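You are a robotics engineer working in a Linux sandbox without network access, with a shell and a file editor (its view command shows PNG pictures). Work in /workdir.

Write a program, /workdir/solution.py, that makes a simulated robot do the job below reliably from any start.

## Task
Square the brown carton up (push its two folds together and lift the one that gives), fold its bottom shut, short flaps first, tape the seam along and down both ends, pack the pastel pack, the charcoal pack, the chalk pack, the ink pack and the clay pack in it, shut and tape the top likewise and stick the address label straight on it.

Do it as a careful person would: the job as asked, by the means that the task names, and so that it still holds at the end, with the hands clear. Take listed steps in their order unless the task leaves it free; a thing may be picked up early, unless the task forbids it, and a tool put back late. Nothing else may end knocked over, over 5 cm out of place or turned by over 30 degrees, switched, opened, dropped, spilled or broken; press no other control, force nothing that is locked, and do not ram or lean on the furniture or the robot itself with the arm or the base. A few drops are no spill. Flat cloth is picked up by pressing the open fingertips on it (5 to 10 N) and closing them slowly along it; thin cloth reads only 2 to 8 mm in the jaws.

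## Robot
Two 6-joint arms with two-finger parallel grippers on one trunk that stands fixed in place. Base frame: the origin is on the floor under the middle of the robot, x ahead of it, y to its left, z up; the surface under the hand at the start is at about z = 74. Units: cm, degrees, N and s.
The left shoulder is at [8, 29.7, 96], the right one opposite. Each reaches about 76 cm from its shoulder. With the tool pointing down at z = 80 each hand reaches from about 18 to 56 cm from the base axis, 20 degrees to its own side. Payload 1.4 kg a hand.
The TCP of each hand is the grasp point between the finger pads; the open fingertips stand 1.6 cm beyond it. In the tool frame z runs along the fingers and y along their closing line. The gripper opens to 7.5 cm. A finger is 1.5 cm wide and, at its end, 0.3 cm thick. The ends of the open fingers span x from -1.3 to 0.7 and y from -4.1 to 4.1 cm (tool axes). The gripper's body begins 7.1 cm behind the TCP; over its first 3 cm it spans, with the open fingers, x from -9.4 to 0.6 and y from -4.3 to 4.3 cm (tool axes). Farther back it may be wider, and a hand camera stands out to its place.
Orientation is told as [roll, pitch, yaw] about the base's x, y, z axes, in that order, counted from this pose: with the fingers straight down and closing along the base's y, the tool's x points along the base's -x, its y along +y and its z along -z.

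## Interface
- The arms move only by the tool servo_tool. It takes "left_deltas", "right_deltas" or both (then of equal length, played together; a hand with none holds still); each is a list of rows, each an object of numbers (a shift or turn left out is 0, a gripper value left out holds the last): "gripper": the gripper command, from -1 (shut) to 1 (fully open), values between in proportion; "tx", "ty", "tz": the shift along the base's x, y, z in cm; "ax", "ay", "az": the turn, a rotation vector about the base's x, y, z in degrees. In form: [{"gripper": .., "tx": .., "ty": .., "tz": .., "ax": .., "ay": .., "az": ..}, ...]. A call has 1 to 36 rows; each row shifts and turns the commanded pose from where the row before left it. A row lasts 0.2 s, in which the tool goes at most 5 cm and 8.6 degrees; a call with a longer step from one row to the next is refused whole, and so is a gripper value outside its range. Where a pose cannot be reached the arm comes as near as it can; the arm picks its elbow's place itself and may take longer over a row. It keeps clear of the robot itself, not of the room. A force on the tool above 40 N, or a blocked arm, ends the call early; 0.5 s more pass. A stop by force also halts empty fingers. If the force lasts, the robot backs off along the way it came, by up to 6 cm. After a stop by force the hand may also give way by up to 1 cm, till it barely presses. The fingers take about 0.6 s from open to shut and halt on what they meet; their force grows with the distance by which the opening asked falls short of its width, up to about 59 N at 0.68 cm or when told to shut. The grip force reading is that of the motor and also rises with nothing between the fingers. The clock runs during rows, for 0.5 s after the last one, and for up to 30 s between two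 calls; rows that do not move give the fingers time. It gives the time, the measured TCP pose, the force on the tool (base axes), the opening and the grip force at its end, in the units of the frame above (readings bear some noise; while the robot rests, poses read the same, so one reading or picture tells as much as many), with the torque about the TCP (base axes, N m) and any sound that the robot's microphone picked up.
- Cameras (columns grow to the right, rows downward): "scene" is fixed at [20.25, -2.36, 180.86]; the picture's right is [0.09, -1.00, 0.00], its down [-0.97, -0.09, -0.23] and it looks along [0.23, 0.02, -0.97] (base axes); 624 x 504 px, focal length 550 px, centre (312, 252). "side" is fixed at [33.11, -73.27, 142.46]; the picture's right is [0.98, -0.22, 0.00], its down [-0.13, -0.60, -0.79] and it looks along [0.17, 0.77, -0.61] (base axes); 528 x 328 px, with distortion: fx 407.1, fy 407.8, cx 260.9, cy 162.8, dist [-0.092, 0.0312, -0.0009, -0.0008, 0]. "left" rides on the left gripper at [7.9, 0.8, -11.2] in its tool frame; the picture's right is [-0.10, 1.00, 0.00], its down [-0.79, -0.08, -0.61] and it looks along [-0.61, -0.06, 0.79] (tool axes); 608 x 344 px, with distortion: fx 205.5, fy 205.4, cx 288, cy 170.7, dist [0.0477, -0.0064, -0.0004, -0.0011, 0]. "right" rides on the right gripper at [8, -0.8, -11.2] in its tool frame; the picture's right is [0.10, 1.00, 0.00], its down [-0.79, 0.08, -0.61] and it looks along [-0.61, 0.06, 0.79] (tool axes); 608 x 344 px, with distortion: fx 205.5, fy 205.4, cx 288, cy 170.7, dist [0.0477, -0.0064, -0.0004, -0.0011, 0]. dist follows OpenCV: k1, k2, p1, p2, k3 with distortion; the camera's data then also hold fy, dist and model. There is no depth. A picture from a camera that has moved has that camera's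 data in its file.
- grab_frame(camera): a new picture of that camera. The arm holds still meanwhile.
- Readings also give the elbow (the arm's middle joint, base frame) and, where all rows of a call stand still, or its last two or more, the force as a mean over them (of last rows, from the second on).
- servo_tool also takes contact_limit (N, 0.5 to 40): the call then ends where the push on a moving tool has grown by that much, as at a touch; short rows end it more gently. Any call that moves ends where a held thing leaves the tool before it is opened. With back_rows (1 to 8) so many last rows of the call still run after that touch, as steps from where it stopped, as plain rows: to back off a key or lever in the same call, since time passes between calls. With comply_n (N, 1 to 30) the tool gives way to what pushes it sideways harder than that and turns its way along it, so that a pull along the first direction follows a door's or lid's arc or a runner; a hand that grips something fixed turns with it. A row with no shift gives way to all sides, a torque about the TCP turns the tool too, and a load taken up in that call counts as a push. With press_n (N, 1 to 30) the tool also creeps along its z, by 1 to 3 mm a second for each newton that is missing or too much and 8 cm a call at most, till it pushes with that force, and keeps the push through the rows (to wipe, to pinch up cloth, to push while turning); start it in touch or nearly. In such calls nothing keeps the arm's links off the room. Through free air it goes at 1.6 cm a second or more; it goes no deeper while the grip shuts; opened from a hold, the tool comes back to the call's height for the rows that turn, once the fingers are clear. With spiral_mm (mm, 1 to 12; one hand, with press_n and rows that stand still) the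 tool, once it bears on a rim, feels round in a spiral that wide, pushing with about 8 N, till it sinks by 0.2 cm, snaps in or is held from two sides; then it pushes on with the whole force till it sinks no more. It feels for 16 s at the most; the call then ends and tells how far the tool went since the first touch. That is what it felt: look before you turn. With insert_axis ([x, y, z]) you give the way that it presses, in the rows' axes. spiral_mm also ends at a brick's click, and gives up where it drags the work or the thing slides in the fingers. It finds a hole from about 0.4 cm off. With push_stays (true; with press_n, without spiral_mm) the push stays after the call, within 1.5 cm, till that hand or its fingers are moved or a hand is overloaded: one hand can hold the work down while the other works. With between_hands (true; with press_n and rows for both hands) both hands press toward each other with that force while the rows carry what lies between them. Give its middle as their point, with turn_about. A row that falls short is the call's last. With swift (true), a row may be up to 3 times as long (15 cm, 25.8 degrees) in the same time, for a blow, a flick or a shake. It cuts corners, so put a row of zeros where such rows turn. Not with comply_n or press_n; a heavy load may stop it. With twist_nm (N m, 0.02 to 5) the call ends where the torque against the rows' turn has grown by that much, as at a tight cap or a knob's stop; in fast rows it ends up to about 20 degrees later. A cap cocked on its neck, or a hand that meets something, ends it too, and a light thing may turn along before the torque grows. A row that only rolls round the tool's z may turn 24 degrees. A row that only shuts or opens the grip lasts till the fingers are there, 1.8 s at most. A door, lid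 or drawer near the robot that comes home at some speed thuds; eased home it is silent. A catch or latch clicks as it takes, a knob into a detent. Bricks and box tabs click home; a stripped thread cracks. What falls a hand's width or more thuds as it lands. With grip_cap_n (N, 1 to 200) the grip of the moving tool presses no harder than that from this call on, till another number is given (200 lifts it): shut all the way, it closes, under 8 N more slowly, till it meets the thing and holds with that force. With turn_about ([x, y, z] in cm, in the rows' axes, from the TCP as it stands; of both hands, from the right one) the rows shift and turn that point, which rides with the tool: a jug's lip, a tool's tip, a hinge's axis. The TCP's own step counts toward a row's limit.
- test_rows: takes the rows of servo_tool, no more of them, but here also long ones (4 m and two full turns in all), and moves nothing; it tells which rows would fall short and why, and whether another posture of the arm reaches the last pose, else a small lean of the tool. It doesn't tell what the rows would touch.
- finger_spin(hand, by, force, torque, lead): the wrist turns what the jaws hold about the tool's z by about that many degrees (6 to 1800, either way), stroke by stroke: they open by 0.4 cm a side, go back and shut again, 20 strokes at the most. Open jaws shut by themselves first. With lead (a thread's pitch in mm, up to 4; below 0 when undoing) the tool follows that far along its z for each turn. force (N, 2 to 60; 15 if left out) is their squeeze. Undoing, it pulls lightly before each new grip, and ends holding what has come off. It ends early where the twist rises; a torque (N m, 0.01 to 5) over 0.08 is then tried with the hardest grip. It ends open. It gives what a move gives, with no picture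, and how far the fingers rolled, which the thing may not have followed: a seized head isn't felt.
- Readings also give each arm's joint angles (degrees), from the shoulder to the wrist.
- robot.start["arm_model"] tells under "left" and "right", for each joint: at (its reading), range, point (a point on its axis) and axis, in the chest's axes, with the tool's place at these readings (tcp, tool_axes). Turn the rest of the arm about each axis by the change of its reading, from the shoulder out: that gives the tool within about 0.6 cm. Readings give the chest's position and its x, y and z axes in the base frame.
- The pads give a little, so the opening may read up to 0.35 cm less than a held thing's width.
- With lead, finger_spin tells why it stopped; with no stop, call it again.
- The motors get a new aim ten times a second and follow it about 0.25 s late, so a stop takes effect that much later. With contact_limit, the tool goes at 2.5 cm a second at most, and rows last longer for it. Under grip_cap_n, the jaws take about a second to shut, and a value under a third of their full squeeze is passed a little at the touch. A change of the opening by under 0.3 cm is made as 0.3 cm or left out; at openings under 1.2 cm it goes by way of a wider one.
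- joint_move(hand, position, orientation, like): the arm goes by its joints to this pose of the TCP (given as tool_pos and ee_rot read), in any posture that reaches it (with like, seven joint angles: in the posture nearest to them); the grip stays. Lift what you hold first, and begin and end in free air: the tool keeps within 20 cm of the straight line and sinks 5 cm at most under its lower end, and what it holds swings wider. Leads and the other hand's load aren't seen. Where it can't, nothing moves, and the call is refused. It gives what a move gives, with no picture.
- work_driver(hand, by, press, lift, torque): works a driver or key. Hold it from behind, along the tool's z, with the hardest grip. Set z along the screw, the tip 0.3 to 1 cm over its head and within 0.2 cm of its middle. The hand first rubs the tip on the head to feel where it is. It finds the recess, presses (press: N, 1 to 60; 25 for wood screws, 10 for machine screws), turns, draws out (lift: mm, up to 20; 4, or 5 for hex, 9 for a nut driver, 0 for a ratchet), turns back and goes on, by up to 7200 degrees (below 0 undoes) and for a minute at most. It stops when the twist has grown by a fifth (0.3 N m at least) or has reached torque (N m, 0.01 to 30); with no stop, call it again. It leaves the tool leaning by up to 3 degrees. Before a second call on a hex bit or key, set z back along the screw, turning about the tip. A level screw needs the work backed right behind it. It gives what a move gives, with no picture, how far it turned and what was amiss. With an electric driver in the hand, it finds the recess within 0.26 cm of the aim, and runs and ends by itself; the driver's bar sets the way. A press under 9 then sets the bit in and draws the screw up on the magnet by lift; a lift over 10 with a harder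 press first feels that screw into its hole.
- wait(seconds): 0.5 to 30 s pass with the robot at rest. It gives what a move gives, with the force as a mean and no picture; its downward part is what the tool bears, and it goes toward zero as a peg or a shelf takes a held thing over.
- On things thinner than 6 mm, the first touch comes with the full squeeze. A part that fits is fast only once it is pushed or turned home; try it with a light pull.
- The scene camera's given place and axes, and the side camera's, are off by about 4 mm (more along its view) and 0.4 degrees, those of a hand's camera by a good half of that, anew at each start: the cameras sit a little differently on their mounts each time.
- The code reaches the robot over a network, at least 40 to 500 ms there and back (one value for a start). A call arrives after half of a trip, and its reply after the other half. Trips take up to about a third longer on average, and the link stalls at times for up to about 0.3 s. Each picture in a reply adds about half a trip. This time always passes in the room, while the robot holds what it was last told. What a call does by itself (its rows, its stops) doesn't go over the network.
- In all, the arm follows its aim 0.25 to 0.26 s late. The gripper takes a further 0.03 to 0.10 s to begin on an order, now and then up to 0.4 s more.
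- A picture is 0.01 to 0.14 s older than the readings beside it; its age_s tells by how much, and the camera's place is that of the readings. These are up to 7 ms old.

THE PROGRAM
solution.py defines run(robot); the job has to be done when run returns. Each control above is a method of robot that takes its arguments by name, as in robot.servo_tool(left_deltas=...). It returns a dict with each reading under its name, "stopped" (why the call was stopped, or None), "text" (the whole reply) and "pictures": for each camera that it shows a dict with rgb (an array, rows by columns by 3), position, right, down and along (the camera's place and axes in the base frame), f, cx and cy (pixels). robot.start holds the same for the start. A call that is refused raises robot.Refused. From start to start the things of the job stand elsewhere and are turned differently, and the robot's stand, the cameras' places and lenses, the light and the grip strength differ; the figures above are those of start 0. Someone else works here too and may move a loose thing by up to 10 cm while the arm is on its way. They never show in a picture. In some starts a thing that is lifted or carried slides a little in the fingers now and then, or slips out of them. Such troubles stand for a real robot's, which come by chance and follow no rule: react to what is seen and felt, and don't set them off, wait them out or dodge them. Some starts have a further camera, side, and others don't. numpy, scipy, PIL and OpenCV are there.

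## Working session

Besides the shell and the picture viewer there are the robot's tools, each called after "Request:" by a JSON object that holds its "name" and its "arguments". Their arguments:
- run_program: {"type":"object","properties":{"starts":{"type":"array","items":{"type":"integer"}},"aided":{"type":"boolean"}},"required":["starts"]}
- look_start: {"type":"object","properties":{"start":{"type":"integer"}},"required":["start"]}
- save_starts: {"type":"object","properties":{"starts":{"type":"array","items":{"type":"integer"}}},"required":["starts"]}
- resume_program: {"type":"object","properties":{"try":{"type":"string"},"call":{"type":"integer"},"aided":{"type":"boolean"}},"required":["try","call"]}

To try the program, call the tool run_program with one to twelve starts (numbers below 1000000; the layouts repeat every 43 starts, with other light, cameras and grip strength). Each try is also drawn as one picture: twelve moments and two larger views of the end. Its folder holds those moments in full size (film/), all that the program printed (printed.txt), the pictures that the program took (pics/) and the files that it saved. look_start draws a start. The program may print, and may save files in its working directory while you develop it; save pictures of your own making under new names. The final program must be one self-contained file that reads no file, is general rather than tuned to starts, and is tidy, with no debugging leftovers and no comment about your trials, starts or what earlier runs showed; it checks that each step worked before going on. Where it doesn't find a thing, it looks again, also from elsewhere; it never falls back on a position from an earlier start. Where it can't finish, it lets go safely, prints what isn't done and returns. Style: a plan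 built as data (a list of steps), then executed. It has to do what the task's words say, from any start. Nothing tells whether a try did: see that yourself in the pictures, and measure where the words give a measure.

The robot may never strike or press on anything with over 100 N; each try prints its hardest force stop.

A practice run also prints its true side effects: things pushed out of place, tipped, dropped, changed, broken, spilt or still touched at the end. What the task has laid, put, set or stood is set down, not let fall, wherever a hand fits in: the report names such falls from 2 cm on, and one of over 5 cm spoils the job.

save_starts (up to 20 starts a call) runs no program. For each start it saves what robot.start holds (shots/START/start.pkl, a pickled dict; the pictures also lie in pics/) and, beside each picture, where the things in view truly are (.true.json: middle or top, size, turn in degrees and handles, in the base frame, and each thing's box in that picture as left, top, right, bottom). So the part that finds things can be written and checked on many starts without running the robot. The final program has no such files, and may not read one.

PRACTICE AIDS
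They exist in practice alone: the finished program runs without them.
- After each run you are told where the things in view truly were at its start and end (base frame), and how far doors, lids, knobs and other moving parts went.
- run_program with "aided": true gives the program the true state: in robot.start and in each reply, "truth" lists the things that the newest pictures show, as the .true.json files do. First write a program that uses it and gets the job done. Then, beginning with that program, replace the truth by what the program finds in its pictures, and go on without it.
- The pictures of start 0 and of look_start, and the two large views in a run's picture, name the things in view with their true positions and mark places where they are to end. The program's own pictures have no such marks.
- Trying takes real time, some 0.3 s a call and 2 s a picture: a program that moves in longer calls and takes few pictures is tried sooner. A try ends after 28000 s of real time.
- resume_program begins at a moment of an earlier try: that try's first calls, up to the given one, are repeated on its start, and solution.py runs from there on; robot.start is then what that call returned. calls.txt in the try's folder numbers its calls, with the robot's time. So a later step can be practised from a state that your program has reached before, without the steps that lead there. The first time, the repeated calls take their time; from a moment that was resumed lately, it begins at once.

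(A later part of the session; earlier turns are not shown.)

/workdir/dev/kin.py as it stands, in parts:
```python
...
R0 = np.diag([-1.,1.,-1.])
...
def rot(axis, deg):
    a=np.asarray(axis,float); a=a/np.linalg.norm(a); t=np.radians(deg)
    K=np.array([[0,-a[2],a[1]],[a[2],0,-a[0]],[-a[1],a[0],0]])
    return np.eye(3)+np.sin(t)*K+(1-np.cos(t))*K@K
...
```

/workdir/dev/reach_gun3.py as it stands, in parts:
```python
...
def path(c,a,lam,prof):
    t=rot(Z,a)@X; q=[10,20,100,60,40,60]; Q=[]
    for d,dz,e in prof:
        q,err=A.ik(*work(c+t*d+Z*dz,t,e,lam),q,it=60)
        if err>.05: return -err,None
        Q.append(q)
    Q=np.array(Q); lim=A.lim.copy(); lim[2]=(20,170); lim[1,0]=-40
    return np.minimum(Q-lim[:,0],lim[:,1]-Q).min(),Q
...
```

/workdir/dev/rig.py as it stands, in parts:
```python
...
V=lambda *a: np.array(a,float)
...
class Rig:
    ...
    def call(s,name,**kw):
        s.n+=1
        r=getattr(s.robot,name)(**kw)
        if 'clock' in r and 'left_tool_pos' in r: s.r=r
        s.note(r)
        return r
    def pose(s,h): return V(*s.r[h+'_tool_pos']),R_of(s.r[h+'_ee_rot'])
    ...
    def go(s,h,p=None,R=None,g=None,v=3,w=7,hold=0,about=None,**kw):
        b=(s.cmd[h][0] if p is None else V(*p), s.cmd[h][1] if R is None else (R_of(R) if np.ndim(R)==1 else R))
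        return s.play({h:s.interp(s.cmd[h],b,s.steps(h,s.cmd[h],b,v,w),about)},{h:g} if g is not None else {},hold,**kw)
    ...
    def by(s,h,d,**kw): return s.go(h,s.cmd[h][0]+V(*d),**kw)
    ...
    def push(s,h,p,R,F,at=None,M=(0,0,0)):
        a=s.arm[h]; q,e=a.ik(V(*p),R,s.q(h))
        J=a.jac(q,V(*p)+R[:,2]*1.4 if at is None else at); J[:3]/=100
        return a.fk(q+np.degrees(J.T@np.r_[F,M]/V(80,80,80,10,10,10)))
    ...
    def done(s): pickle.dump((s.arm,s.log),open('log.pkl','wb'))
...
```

```bash
cd /workdir; cat > solution.py <<'EOF'
import sys; sys.path.insert(0,'/workdir/dev')
from rig import *
def run(robot):
    g=Rig(robot); g.verbose=False
    def cen(): g.call('grab_frame',camera='scene'); return g.truth['brown carton back wall']['centre']
    try:
        g.go('left',V(33,20,92),R0,g=1)
        def trial(name,R,o,d,pin):
            p=V(37,-8,75.1)-d*2
            g.go('right',p-R@o+Z*4,R,g=1,hold=1)
            g.go('right',p-R@o+Z*4+d*4,R,v=.8); f0=V(*g.r['right_force'])
            g.go('right',p-R@o+Z*4,R)
            g.go('right',*g.push('right',p-R@o,R,-Z*12,at=p),v=1.5,hold=1); c0=cen(); a=g.pose('right')[0]
            for k in range(2):
                g.by('right',d*4,v=.8); print(name,'pin',pin,'F',V(*g.r['right_force']),'free',f0,'hand moved',g.pose('right')[0]-a,'carton moved',V(*cen())-c0)
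            g.by('right',-d*8,v=1.5); g.go('right',g.pose('right')[0]+Z*5,R)
        trial('vertical',R0,V(0,0,1.6),Y,0)
        g.go('left',V(33,10,80),R0); g.go('left',*g.push('left',V(33,10,76.4),R0,-Z*25),v=1.5)
        trial('vertical',R0,V(0,0,1.6),-Y,1)
        trial('+x corner',rot(Y,-30)@R0,V(.6,0,1.5),-Y,1)
        trial('-x corner',rot(Y,25)@R0,V(-1.1,0,1.5),-Y,1)
    finally: g.done()
EOF
```

```text
(no output)
```

Request:
{"name": "run_program", "arguments": {"starts": [39], "aided": true}}

```text
start 39: the program crashed; ended at 58 s after 46 calls; force stops 0; side effects: parcel back is still touched; parcel left is still touched; picture: runs/032_start39/film.png
truly, at the start (base frame, cm): brown carton middle [33.1, 3.2, 74.2], turned -80.0 degrees; pastel pack middle [41.2, 26.0, 75.2], turned -178.0 degrees; brown carton inside top [28.7, 2.5, 81.8], turned -80.0 degrees; charcoal pack middle [30.7, 37.0, 75.1], turned 94.0 degrees; chalk pack middle [55.1, 13.8, 75.4], turned -60.0 degrees; ink pack middle [63.8, 33.4, 76.0], turned -92.0 degrees; clay pack middle [63.3, 2.5, 75.2], turned -75.0 degrees; address label middle [68.5, -21.7, 81.5], turned -100.0 degrees; brown carton front bottom flap middle [24.3, 1.8, 74.2], turned to 0.0 degrees (shut 90.0, open 0.0); brown carton left bottom flap middle [24.1, 5.3, 74.8], turned to 0.0 degrees (shut 90.0, open 0.0); brown carton back bottom flap middle [26.8, -13.0, 75.1], turned to 0.0 degrees (shut 90.0, open 0.0); brown carton left wall middle [32.5, 6.7, 74.8], turned to 2.0 degrees (shut 90.0, open 0.0); brown carton back wall middle [35.6, -11.5, 75.1], turned to 178.0 degrees (shut 90.0, open 0.0); brown carton right bottom flap middle [27.8, -16.4, 74.4], turned to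 -0.0 degrees (shut 90.0, open 0.0); brown carton right wall middle [36.2, -15.0, 74.4], turned to 2.0 degrees (shut 90.0, open 0.0); brown carton front top flap middle [41.8, 4.7, 74.2], turned to 0.0 degrees (shut 90.0, open 0.0)
truly, at the end (base frame, cm): brown carton middle [34.3, 5.9, 74.2], turned -78.0 degrees; pastel pack middle [41.1, 26.6, 75.2], turned -174.0 degrees; brown carton inside top [29.9, 5.0, 81.8], turned -78.0 degrees; charcoal pack middle [30.7, 37.0, 75.1], turned 94.0 degrees; chalk pack middle [55.1, 13.8, 75.4], turned -60.0 degrees; ink pack middle [63.8, 33.4, 76.0], turned -92.0 degrees; clay pack middle [63.3, 2.5, 75.2], turned -75.0 degrees; address label middle [68.5, -21.7, 81.5], turned -100.0 degrees; brown carton left wall middle [33.6, 9.4, 74.8], turned to 2.0 degrees (shut 90.0, open 0.0); brown carton back wall middle [37.4, -8.8, 75.1], turned to 178.0 degrees (shut 90.0, open 0.0); brown carton right wall middle [38.1, -12.2, 74.4], turned to 2.0 degrees (shut 90.0, open 0.0); brown carton left bottom flap middle [25.3, 7.6, 74.8], turned to 0.0 degrees (shut 90.0, open 0.0); brown carton back top flap middle [46.1, -6.9, 75.1], turned to 0.0 degrees (shut 90.0, open 0.0); brown carton left top flap middle [41.9, 11.1, 74.8], turned to 0.0 degrees (shut 90.0, open 0.0); brown carton right top flap middle [46.4, -10.5, 74.4], turned to 0.0 degrees (shut 90.0, open 0.0); brown carton back bottom flap middle [28.7, -10.6, 75.1], turned to 0.0 degrees (shut 90.0, open 0.0)
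truly, parts that move: brown carton front bottom flap turns from 90 (shut) to 0 (open) degrees: 0 at the start, 0 to 0.1 on the way, 0.1 at the end; brown carton left bottom flap turns from 90 (shut) to 0 (open) degrees: 0 at the start, 0 to 0 on the way, 0 at the end; brown carton back bottom flap turns from 90 (shut) to 0 (open) degrees: 0 at the start, 0 to 0 on the way, 0 at the end; brown carton left wall turns from 90 (shut) to 0 (open) degrees: 2 at the start, 2 to 2 on the way, 2 at the end; brown carton back wall turns from 90 (shut) to 0 (open) degrees: 178 at the start, 178 to 178 on the way, 178 at the end; brown carton right bottom flap turns from 90 (shut) to 0 (open) degrees: -0 at the start, -0 to -0 on the way, 0 at the end; brown carton right wall turns from 90 (shut) to 0 (open) degrees: 2 at the start, 2 to 2 on the way, 2 at the end; brown carton front top flap turns from 90 (shut) to 0 (open) degrees: 0 at the start, 0 to 0 on the way, 0 at the end
vertical pin 0 F [-1.6 -5.5 13.3] free [-1.6 -2.3  0.2] hand moved [-0.05  1.47  0.3 ] carton moved [0.1 1.4 0. ]
vertical pin 0 F [-1.7 -5.8 11.3] free [-1.6 -2.3  0.2] hand moved [0.54 6.73 0.1 ] carton moved [0.8 6.5 0. ]
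vertical pin 1 F [-0.3  7.7 14.8] free [ 2.8  1.7 -0.4] hand moved [ 0.21 -0.5   0.09] carton moved [ 0.  -0.1  0. ]
vertical pin 1 F [-1.6 10.8 14.8] free [ 2.8  1.7 -0.4] hand moved [ 0.61 -1.71  0.44] carton moved [ 0.  -0.2  0. ]
+x corner pin 1 F [-7.3  5.7 19.3] free [ 1.5  2.3 -0.2] hand moved [ 0.13 -0.55  0.02] carton moved [ 0.1 -0.1  0. ]
+x corner pin 1 F [-3.6  8.4 13. ] free [ 1.5  2.3 -0.2] hand moved [ 1.3  -2.13  0.36] carton moved [ 0.8 -0.6  0. ]
-x corner pin 1 F [ 3.5  7.8 17. ] free [ 4.   3.1 -1.2] hand moved [ 0.28 -0.51  0.11] carton moved [0. 0. 0.]
-x corner pin 1 F [ 1.9 12.4 17.3] free [ 4.   3.1 -1.2] hand moved [ 0.5  -1.68  0.44] carton moved [0. 0. 0.]
Traceback (most recent call last):
  File "solution.py", line 21, in run
    trial('-x corner',rot(Y,25)@R0,V(-1.1,0,1.5),-Y,1)
    ~~~~~^^^^^^^^^^^^^^^^^^^^^^^^^^^^^^^^^^^^^^^^^^^^^
  File "solution.py", line 16, in trial
    g.by('right',-d*8,v=1.5); g.go('right',g.pose('right')[0]+Z*5,R)
                              ~~~~^^^^^^^^^^^^^^^^^^^^^^^^^^^^^^^^^^
  File "/workdir/dev/rig.py", line 78, in go
    return s.play({h:s.interp(s.cmd[h],b,s.steps(h,s.cmd[h],b,v,w),about)},{h:g} if g is not None else {},hold,**kw)
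           ~~~~~~^^^^^^^^^^^^^^^^^^^^^^^^^^^^^^^^^^^^^^^^^^^^^^^^^^^^^^^^^^^^^^^^^^^^^^^^^^^^^^^^^^^^^^^^^^^^^^^^^^^
  File "/workdir/dev/rig.py", line 58, in play
    if e>0.1 or q[2]<12: raise RuntimeError(f'unreachable {h} row {j} {b[0]} {rpy_of(b[1])} q{q} e{e}')
                         ^^^^^^^^^^^^^^^^^^^^^^^^^^^^^^^^^^^^^^^^^^^^^^^^^^^^^^^^^^^^^^^^^^^^^^^^^^^^^^
RuntimeError: unreachable right row 3 [37.81 -6.66 82.5 ] [-0. 25.  0.] q[28.61 68.56 42.14 88.   78.33 26.3 ] e1.9178970547299306
```

```bash
cd /workdir && ls && wc -l dev/*.py && cat dev/rig.py
```

```text
dev
mont.py
pics
runs
shots
solution.py
st.py
start0
v
   36 dev/avg_gun.py
   19 dev/cam.py
   61 dev/kin.py
    6 dev/lay.py
   27 dev/reach_gun.py
   13 dev/reach_gun2.py
   20 dev/reach_gun3.py
   18 dev/reach_gun4.py
   22 dev/reach_p6.py
   18 dev/reach_p7.py
   23 dev/reach_pinch.py
  121 dev/rig.py
   29 dev/room.py
   62 dev/stage_a.py
   42 dev/stage_a2.py
   34 dev/stage_b.py
  551 total
import pickle, time, os, sys
from kin import *
import cv2
np.set_printoptions(precision=2,suppress=True,linewidth=220)
V=lambda *a: np.array(a,float)
X,Y,Z=np.eye(3)
def frame(z,y=None,x=None):
    z=V(*z); z/=np.linalg.norm(z)
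    if y is not None:
        y=V(*y); y=y-z*(y@z); y/=np.linalg.norm(y); x=np.cross(y,z)
    else:
        x=V(*x); x=x-z*(x@z); x/=np.linalg.norm(x); y=np.cross(z,x)
    return np.array([x,y,z]).T
class Rig:
    def __init__(s,robot):
        st=robot.start
        s.robot=robot; s.n=0; s.log=[]; s.truth={}; s.k=0
        s.arm={h:Arm(st['arm_model'][h],V(*st['chest position'])) for h in('left','right')}
        s.r=st; s.cmd={h:s.pose(h) for h in s.arm}; s.verbose=True
        s.note(st)
    def __getstate__(s): return {k:v for k,v in s.__dict__.items() if k!='robot'}
    def save(s,name):
        pickle.dump(s,open(f'ck_{name}.pkl','wb')); print('CHECKPOINT',name,'call',s.n,'t',s.r['clock'])
    def note(s,r):
        for t in r.get('truth') or []: s.truth[t['name']]=t
    def call(s,name,**kw):
        s.n+=1
        r=getattr(s.robot,name)(**kw)
        if 'clock' in r and 'left_tool_pos' in r: s.r=r
        s.note(r)
        return r
    def pose(s,h): return V(*s.r[h+'_tool_pos']),R_of(s.r[h+'_ee_rot'])
    def q(s,h): return V(*s.r[h+'_joint angles'])[IDX]
    def rec(s,tag):
        s.log.append(dict(tag=tag,n=s.n,cmd=dict(s.cmd),r={k:v for k,v in s.r.items() if k not in('pictures','arm_model')}))
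    def show(s,h,tag=''):
        r=s.r; p,R=s.pose(h); qc,e=s.arm[h].ik(*s.cmd[h],s.q(h))
        extra=[l for l in r['text'].split('\n') if not l.startswith(('left_','right_','chest','clock','right joints','left joints','truth','stop'))]
        print(f"[{s.n}] {tag} {h[0]} t{r['clock']} p{np.round(p,1)} e{np.round(p-s.cmd[h][0],1)} dq{np.round(s.q(h)-qc,1)} F{r[h+'_force']} w{r[h+'_width']}",(r['stopped'] or '')[:70],extra or '','IKERR %.1f'%e if e>0.1 else '')
    def interp(s,a,b,n,about=None):
        rv=rotvec(b[1]@a[1].T); out=[]
        o=np.zeros(3) if about is None else V(*about)
        pa,pb=a[0]+a[1]@o,b[0]+b[1]@o
        for i in range(1,n+1):
            R=Rot.from_rotvec(rv*i/n,degrees=True).as_matrix()@a[1]
            out.append((pa+(pb-pa)*i/n-R@o,R))
        return out
    def steps(s,h,a,b,v,w):
        qa,_=s.arm[h].ik(*a,s.q(h)); qb,_=s.arm[h].ik(*b,qa)
        return int(max(1,np.ceil(np.linalg.norm(b[0]-a[0])/v),np.ceil(np.linalg.norm(rotvec(b[1]@a[1].T))/w),np.ceil(np.abs(qb-qa).max()/8)))
    def play(s,paths,grip={},hold=0,tag='',**kw):
        n=max(len(p) for p in paths.values())+hold
        paths={h:list(p)+[p[-1]]*(n-len(p)) for h,p in paths.items()}
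        for h,P in paths.items():
            q=s.q(h)
            for j,b in enumerate(P):
                q,e=s.arm[h].ik(*b,q)
                if e>0.1 or q[2]<12: raise RuntimeError(f'unreachable {h} row {j} {b[0]} {rpy_of(b[1])} q{q} e{e}')
        for i in range(0,n,36):
            a={}
            for h,P in paths.items():
                rows=[]; c=s.cmd[h]
                for b in P[i:i+36]:
                    d=b[0]-c[0]; rv=rotvec(b[1]@c[1].T); c=b
                    rows.append({k:round(float(x),4) for k,x in zip(('tx','ty','tz','ax','ay','az'),np.r_[d,rv])})
                if h in grip and i==0: rows[0]['gripper']=float(grip[h])
                a[h+'_deltas']=rows; s.cmd[h]=c
            r=s.call('servo_tool',**a,**kw)
            s.rec(tag)
            if s.verbose:
                for h in paths: s.show(h,tag)
            if r['stopped'] or 'out of reach' in r['text']:
                for h in paths: s.cmd[h]=s.pose(h)
                return False
        return True
    def go(s,h,p=None,R=None,g=None,v=3,w=7,hold=0,about=None,**kw):
        b=(s.cmd[h][0] if p is None else V(*p), s.cmd[h][1] if R is None else (R_of(R) if np.ndim(R)==1 else R))
        return s.play({h:s.interp(s.cmd[h],b,s.steps(h,s.cmd[h],b,v,w),about)},{h:g} if g is not None else {},hold,**kw)
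    def go2(s,L,Rr,gl=None,gr=None,v=3,w=7,hold=0,**kw):
        T={}
        for h,t in(('left',L),('right',Rr)):
            if t is None: t=s.cmd[h]
            T[h]=(V(*t[0]),s.cmd[h][1] if t[1] is None else R_of(t[1]) if np.ndim(t[1])==1 else t[1])
        n=max(s.steps(h,s.cmd[h],T[h],v,w) for h in T)
        g={h:x for h,x in(('left',gl),('right',gr)) if x is not None}
        return s.play({h:s.interp(s.cmd[h],T[h],n) for h in T},g,hold,**kw)
    def by(s,h,d,**kw): return s.go(h,s.cmd[h][0]+V(*d),**kw)
    def settle(s,h,p,R=None,n=2):
        for i in range(n):
            e=V(*p)-s.pose(h)[0]
            if np.linalg.norm(e)<0.2: break
            s.by(h,e,hold=1,tag='settle')
    def touch(s,h,d,lim=5):
        ok=s.go(h,s.cmd[h][0]+V(*d),v=0.4,contact_limit=lim,tag='touch')
        return not ok
    def push(s,h,p,R,F,at=None,M=(0,0,0)):
        a=s.arm[h]; q,e=a.ik(V(*p),R,s.q(h))
        J=a.jac(q,V(*p)+R[:,2]*1.4 if at is None else at); J[:3]/=100
        return a.fk(q+np.degrees(J.T@np.r_[F,M]/V(80,80,80,10,10,10)))
    def wait(s,t):
        s.call('wait',seconds=t); s.rec('wait')
    def pic(s,cam,name=None):
        r=s.call('grab_frame',camera=cam); P=r['pictures'][cam]
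        s.k+=1; name=f'p{s.k:02d}_{name or ""}_{cam}'
        cv2.imwrite(name+'.png',P['rgb'][:,:,::-1])
        pickle.dump(dict(P=P,r={k:v for k,v in s.r.items() if k not in('pictures','arm_model')},truth=r.get('truth'),cmd=dict(s.cmd)),open(name+'.pkl','wb'))
        return P
    def carton(s,cam=None):
        if cam: s.call('grab_frame',camera=cam)
        T=s.truth; c=T.get('brown carton',{})
        print('   CARTON',c.get('centre'),c.get('yaw'),c.get('tilt'),{k.replace('brown carton ','').replace(' flap','').replace('bottom','b').replace('top','t'):t['now'] for k,t in sorted(T.items()) if 'now' in t})
    def done(s): pickle.dump((s.arm,s.log),open('log.pkl','wb'))
def resume(robot,path):
    s=pickle.load(open('/workdir/runs/'+path,'rb')); s.robot=robot; return s

def start_no(): return int(os.getcwd().split('start')[-1].split('_')[0])
def resume_at(robot,run,n):
    s=Rig.__new__(Rig); s.robot=robot; s.arm,log=pickle.load(open(f'/workdir/runs/{run}/log.pkl','rb'))
    s.log=[]; s.truth={}; s.k=0; s.verbose=True; s.n=n
    l=[l for l in log if l['n']<=n][-1]; s.r=l['r']; s.cmd=dict(l['cmd']); s.note(s.r); s.note(robot.start)
    return s
```

```bash
cd /workdir && cat dev/kin.py dev/stage_a.py dev/stage_a2.py dev/stage_b.py
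```

```text
import numpy as np
from scipy.spatial.transform import Rotation as Rot
R0 = np.diag([-1.,1.,-1.])
def R_of(rpy): return Rot.from_euler('xyz', rpy, degrees=True).as_matrix() @ R0
def rpy_of(R): return Rot.from_matrix(R @ R0).as_euler('xyz', degrees=True)
def rot(axis, deg):
    a=np.asarray(axis,float); a=a/np.linalg.norm(a); t=np.radians(deg)
    K=np.array([[0,-a[2],a[1]],[a[2],0,-a[0]],[-a[1],a[0],0]])
    return np.eye(3)+np.sin(t)*K+(1-np.cos(t))*K@K
def rotvec(R): return Rot.from_matrix(R).as_rotvec(degrees=True)
IDX=[0,1,3,4,5,6]
class Arm:
    def __init__(s, m, chest=(0,0,96)):
        s.q0=np.array(m['at'])[IDX]; s.lim=np.array(m['range'])[IDX]
        s.pt=np.array(m['point'])[IDX]+chest; ax=np.array(m['axis'])[IDX]; s.ax=ax/np.linalg.norm(ax,axis=1)[:,None]
        s.p0=np.array(m['tcp'])+chest
        U,_,V=np.linalg.svd(np.array(m['tool_axes']).T); s.R0=U@V
        s.K=np.array([[[0,-a[2],a[1]],[a[2],0,-a[0]],[-a[1],a[0],0]] for a in s.ax]); s.K2=s.K@s.K
    def fk(s,q,full=False):
        R=np.eye(3); t=np.zeros(3); P=[];A=[]
        th=np.radians(np.asarray(q)-s.q0)
        for i in range(6):
            P.append(R@s.pt[i]+t); A.append(R@s.ax[i])
            Ri=np.eye(3)+np.sin(th[i])*s.K[i]+(1-np.cos(th[i]))*s.K2[i]
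            t=t+R@(s.pt[i]-Ri@s.pt[i]); R=R@Ri
        p=R@s.p0+t; Rt=R@s.R0
        return (p,Rt,np.array(P),np.array(A)) if full else (p,Rt)
    def jac(s,q,point=None):
        p,R,P,A=s.fk(q,True)
        if point is not None: p=point
        return np.vstack([np.cross(A,p-P).T,A.T])
    def ik(s,p,R,q=None,it=40):
        q=np.array(s.q0 if q is None else q,float)
        for _ in range(it):
            pc,Rc,P,A=s.fk(q,True)
            e=np.r_[p-pc,np.radians(rotvec(R@Rc.T))*20]
            if np.abs(e).max()<0.005: break
            J=np.vstack([np.cross(A,pc-P).T,A.T*20])
            d=np.degrees(np.linalg.solve(J.T@J+0.5*np.eye(6),J.T@e))
            d*=min(1,25/np.abs(d).max())
            q=np.clip(q+d,s.lim[:,0],s.lim[:,1])
        return q,np.linalg.norm(e)
LO=np.array([-148,-88,22,-88,2,-118.]); HI=np.array([173,118,175,88,178,118.])
def aik(h,p,R):
    """analytic IK, vectorised: returns q (..,6), margin (deg), points (elbow, J4, J5)"""
    s=1 if h=='left' else -1
    p=np.asarray(p,float); z=R[...,:,2]; y=R[...,:,1]
    W=p-16.63*z-4.4*R[...,:,0]; d=W-np.array([6,30*s,96.]); a=np.arctan2(d[...,1],d[...,0])
    r=np.stack([np.cos(a),np.sin(a),0*a],-1); n=np.stack([-np.sin(a),np.cos(a),0*a],-1); up=np.array([0,0,1.])
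    be=np.arcsin(np.clip((z*n).sum(-1),-1,1)); ga=np.arctan2(-z[...,2],(z*r).sum(-1))
    l=np.cos(ga)[...,None]*r-np.sin(ga)[...,None]*up
    u=(d*r).sum(-1)-2-7.4*np.cos(ga); v=d[...,2]+7.4*np.sin(ga); D=np.hypot(u,v)
    c=(D*D-26.4**2-25.22**2)/(2*26.4*25.22); bend=np.arccos(np.clip(c,-1,1))
    j2=np.arctan2(u,v)-np.arctan2(25.22*np.sin(bend),26.4+25.22*np.cos(bend))
    j3=np.degrees(bend)+13.76; j2d=np.degrees(j2); j4=np.degrees(ga)-j2d-j3+90
    n2=np.cos(be)[...,None]*n-np.sin(be)[...,None]*l
    j6=np.degrees(np.arctan2((np.cross(n2,y)*z).sum(-1),(n2*y).sum(-1)))
    q=np.stack([-s*np.degrees(a),j2d,j3,j4,90+s*np.degrees(be),-s*j6],-1)
    m=np.minimum(q-LO,HI-q).min(-1)-np.maximum(D-51.6,0)*10
    el=np.array([6,30*s,96.])+r*(2+26.4*np.sin(j2))[...,None]+up*(26.4*np.cos(j2))[...,None]
    return q,m,(el,W-7.4*l,W)
from rig import *
def square(g,c,yaw,W=3.5,l0=15,hh=0.3,al=20,dx=0):
    ang=lambda: g.truth['brown carton left wall']['now']
    Rc=rot(Z,yaw+90); u=Rc@-Y; c=V(c[0],c[1],74)+Rc@X*dx
    OL=V(-0.3,W/2,1.6); OR=V(-0.3,0,1.6); OFF={'left':OL,'right':OR}
    def tip(h): p,R=g.pose(h); return p+R@OFF[h]
    RL=lambda a,p=0: Rc@rot(X,-a)@rot(Y,-p)@R0; RR=lambda a: Rc@rot(X,a)@R0
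    def L(p,R,F=(0,0,0),o=OL): return g.push('left',p-R@o,R,V(*F),at=p)
    def Rt(p,R,F=(0,0,0)): return g.push('right',p-R@OR,R,V(*F),at=p)
    def state(tag):
        g.call('grab_frame',camera='scene'); T=g.truth
        print(tag,'ang',ang(),'lw',T['brown carton left wall']['centre'],T['brown carton']['yaw'],'tipL',tip('left'),'tipR',tip('right'),'gap %.1f'%np.linalg.norm(tip('left')-tip('right')),'F',g.r['left_force'],g.r['stopped'] or '')
    a=c-u*12; b=c+u*27.3
    g.go2(L(a+Z*7,RL(l0)),Rt(b+Z*7,RR(0)),gl=W/3.75-1,gr=-1,hold=2)
    ea,eb=a+Z*7-tip('left'),b+Z*7-tip('right'); ea[2]=eb[2]=0
    g.go2(L(a+ea-Z*1.2,RL(l0)),Rt(b+eb-Z*1.2,RR(0)),v=1.2,hold=2)
    za,zb=tip('left')[2],tip('right')[2]
    def both(pl,pr,la,F,dr=1,**k):
        d=pr-pl; d/=np.linalg.norm(d)
        g.go2(L(pl,RL(la),d*F),Rt(pr,RR(0),-d*F-Z*dr),v=1,w=3,hold=1,**k)
    g.by('left',Z*1.0)
    for k in range(8):
        e=za+hh-tip('left')[2]
        if e<0.07: break
        g.by('left',Z*min(e,0.35),hold=1)
    a=tip('left'); b=a+u*37.4; b[2]=zb+0.1; print('steps',k,'h %.2f'%(a[2]-za),end=' ')
    g.go('right',*Rt(b,RR(0),-u*3-Z*1),v=1,hold=1)
    both(a,b,l0,7)
    a,b=tip('left'),tip('right'); g0=np.linalg.norm(a-b); print('table %.2f %.2f  tips %.2f %.2f gap %.1f'%(za,zb,a[2],b[2],g0),end=' ')
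    t=np.radians(al); p=a+u*37*(1-np.cos(t))+Z*37*np.sin(t)
    both(p,b,l0+al+10,8); s=''
    for F in (8,10,12,14,16,18,20,22,24):
        both(p,b,l0+al+10,F); s+=' %d:%.0f/%.1f'%(F,ang(),np.linalg.norm(tip('left')-tip('right'))-g0)
        if ang()>8 or g.r['stopped']: break
    print(s,g.r['stopped'] or '')
    if ang()<8:
        both(p,b,l0+al+10,7); both(a+Z*.3,b,l0,5); both(a-u+Z*.5,b+u,l0,0)
        g.go2(L(a-u+Z*7,RL(l0)),Rt(b+u+Z*7,RR(0)))
        return False
    g.save('gave'); state('gave')
    b0=b.copy(); b0[2]=zb+0.8
    pitch=np.clip((c[0]-34)*2,0,30)
    def left(th,b,fr,ft=None,dr=0):
        t=np.radians(th); B=b-u*15.3; r=-np.cos(t)*u+np.sin(t)*Z; P=B+(22.2+dr)*r+Z*.2
        d=b-P; D=np.linalg.norm(d); F=(min(12,50*D/330/np.sin(t))*d/D if ft is None else ft*(np.sin(t)*u+np.cos(t)*Z))-fr*r
        k=min(1,(th-35)/45)
        R=RL(min(60,90-th/2),pitch*k)
        return L(P,R,F,OL*(1-k)+k*V(-0.3,0,1.6-W/2/np.tan(t/2))),F
    for th,sh,lr in ((50,3,4),(65,8,15),(82,12,28)):
        b=b0-u*sh
        P,F=left(th,b,2)
        g.go2(P,Rt(b,RR(lr),-u*(F@u)),v=1.5,w=3); state(th)
    b=tip('right'); b[2]=zb+0.2
    g.go2(left(86,b,5,1.5)[0],Rt(b,RR(30),-u*1.5)); state('press')
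    g.go('right',g.cmd['right'][0]+u*6+Z*5,v=2); g.by('right',u*14+Z*9); state('away')
    for th in (100,120,137):
        g.go('left',*left(th,b,4,1.5)[0],v=2,w=4); state(th)
    for th,fr,dr in ((120,2,0),(100,1,0),(97,0,4)):
        g.go('left',*left(th,b,fr,0,dr)[0],v=2,w=4)
    g.by('left',-u*5,v=1.5,hold=2); state('free')
    g.save('sq')
    return True
from rig import *
def bend(g,c,yaw,zb,W=3.5):
    ang=lambda: g.truth['brown carton left wall']['now']
    Rc=rot(Z,yaw+90); u=Rc@-Y
    OL=V(-0.3,W/2,1.6); OR=V(-0.3,0,1.6); OFF={'left':OL,'right':OR}
    def tip(h,o=None): p,R=g.pose(h); return p+R@(OFF[h] if o is None else o)
    RL=lambda a,p=0: Rc@rot(X,-a)@rot(Y,-p)@R0; RR=lambda a,p=0: Rc@rot(X,a)@rot(Y,-p)@R0
    def L(p,R,F=(0,0,0),o=OL): return g.push('left',p-R@o,R,V(*F),at=p)
    def Rt(p,R,F=(0,0,0),o=OR): return g.push('right',p-R@o,R,V(*F),at=p)
    def state(tag):
        if tag in (50,65,80,'press','cage',105,122): return
        g.call('grab_frame',camera='scene'); T=g.truth
        print(tag,'ang',ang(),'lw',T['brown carton left wall']['centre'],T['brown carton']['yaw'],'tipL',tip('left'),'tipR',tip('right'),'F',g.r['left_force'],g.r['right_force'],g.r['stopped'] or '')
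    b0=tip('right'); b0[2]=zb+0.9
    pitch=np.clip((c[0]-34)*2,0,25)
    seat=lambda a: V(-0.3,0,1.6-W/2/np.tan(np.radians(a)/2))
    rad=lambda th: -np.cos(np.radians(th))*u+np.sin(np.radians(th))*Z
    def left(th,b,fr,ft=None,dr=0):
        t=np.radians(th); B=b-u*15.3; r=rad(th); P=B+(22.2+dr)*r+Z*.2
        d=b-P; D=np.linalg.norm(d); F=(min(12,50*D/330/np.sin(t))*d/D if ft is None else ft*rad(th+90))-fr*r
        k=min(1,(th-35)/45)
        R=RL(min(60,90-th/2),pitch*k)
        return L(P,R,F,OL*(1-k)+k*seat(th)),F
    for th,sh,lr in ((50,3,4),(65,8,15),(80,13,28)):
        b=b0-u*sh
        P,F=left(th,b,1)
        g.go2(P,Rt(b,RR(lr),-u*(F@u+1.5)),v=1.5,w=3); state(th)
    b=tip('right'); b[2]=zb+0.2
    g.go2(left(86,b,3,1.5)[0],Rt(b,RR(30),-u*1.5)); state('press')
    dr=np.linalg.norm(tip('left',seat(88))-Z*.2-(b-u*15.3))-22.2; print('dr %.2f'%dr)
    g.go('right',g.cmd['right'][0]+u*6+Z*5,v=2)
    def right(th,back=0):
        R=RR(45+(th-90)*0.3,pitch); T=b+22.2*rad(th)+Z*(.2+dr*.5)
        return Rt(T-R[:,2]*back,R,o=seat(180-th*0.8-18)+V(0,0,0.5))
    g.go('right',*right(88,7),g=W/3.75-1); g.go('right',*right(88),v=1.5); state('cage')
    for th in (105,122,138):
        g.go2(left(th,b,3,1.5,dr)[0],right(th),v=2,w=4); state(th)
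    g.wait(20); state('held')
    for th in (120,100,84):
        g.go2(left(th,b,2,0,dr)[0],right(th),v=2,w=4); state(th)
    g.go2((g.cmd['left'][0]-g.cmd['left'][1][:,2]*5,None),(g.cmd['right'][0]-g.cmd['right'][1][:,2]*5,None),v=1.5,hold=2); state('free')
    g.save('sq')
from rig import *
SIDE={'left':1,'right':-1}
def grip_pose(c,yaw,h,phi,half=7.85,tau=58):
    s=SIDE[h]; Rc=rot(Z,yaw); y=Rc@Y; d=Rc@rot(Y,phi)@X; t=np.radians(tau)
    R=frame(-s*y*np.sin(t)+d*np.cos(t),x=s*y*np.cos(t)+d*np.sin(t))
    return c+s*y*half,R
PAD=V(-1.0,0,1.55)
def both(g,c,yaw,phi,F=0,out=0,lift=0):
    T=[]
    for h in SIDE:
        p,R=grip_pose(c,yaw,h,phi,7.85+out)
        T.append(g.push(h,p-R@PAD,R,-SIDE[h]*(rot(Z,yaw)@Y)*F+Z*lift,at=p))
    return T
def box(g,tag=''):
    g.call('grab_frame',camera='scene'); T=g.truth; c=T['brown carton']
    w=[(k[13],t['centre'],t['axis']) for k,t in T.items() if k.endswith('back wall')]
    print(tag,'front',c['centre'],c['yaw'],c['tilt'],'ang',T['brown carton left wall']['now'],w,'pads',[np.round(g.pose(h)[0]+g.pose(h)[1]@PAD,1) for h in SIDE],g.r['left_force'],g.r['right_force'],g.r['stopped'] or '')
def move_joint(g,h,p,R,seed):
    q,e=g.arm[h].ik(p,R,seed,it=80); assert e<.1,(h,q,e)
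    like=np.zeros(7); like[IDX]=q
    g.call('joint_move',hand=h,position=list(map(float,p)),orientation=list(map(float,rpy_of(R))),like=list(map(float,like))); g.cmd[h]=(p,R); g.rec('jm')
def flip(g,c,yaw,c2,z2,F=4,yaw2=0,p0=30):
    T=both(g,c+Z*6,yaw,p0+15,out=6)
    g.go2(*T,gl=1,gr=1)
    g.go2(*both(g,c,yaw,p0,out=2.5),hold=1); box(g,'pre')
    g.go2(*both(g,c,yaw,p0,F),v=1,hold=2); box(g,'grip')
    zm=74+17.6
    mid=V(c2[0],c2[1],zm)
    g.go2(*both(g,V(*(c[:2]+c2[:2])/2,zm-2),(yaw+yaw2)/2,p0+8,F,lift=.5),v=1.5,w=4); box(g,'lift')
    for k,dz in ((30,0),(45,0),(60,0),(78,-1.5)):
        g.go2(*both(g,mid+Z*dz,yaw2,p0+k,F,lift=.5),v=1.5,w=4); box(g,k)
    g.go2(*both(g,V(c2[0],c2[1],z2+1.5),yaw2,p0+90,F,lift=.5),v=1.5,w=4); box(g,'over')
    g.go2(*both(g,V(c2[0],c2[1],z2-0.7),yaw2,p0+90,F),v=1,w=4,hold=1); box(g,'down')
    g.go2(*both(g,V(c2[0],c2[1],z2),yaw2,p0+90,out=3),v=1,w=4,hold=1); box(g,'free')
```

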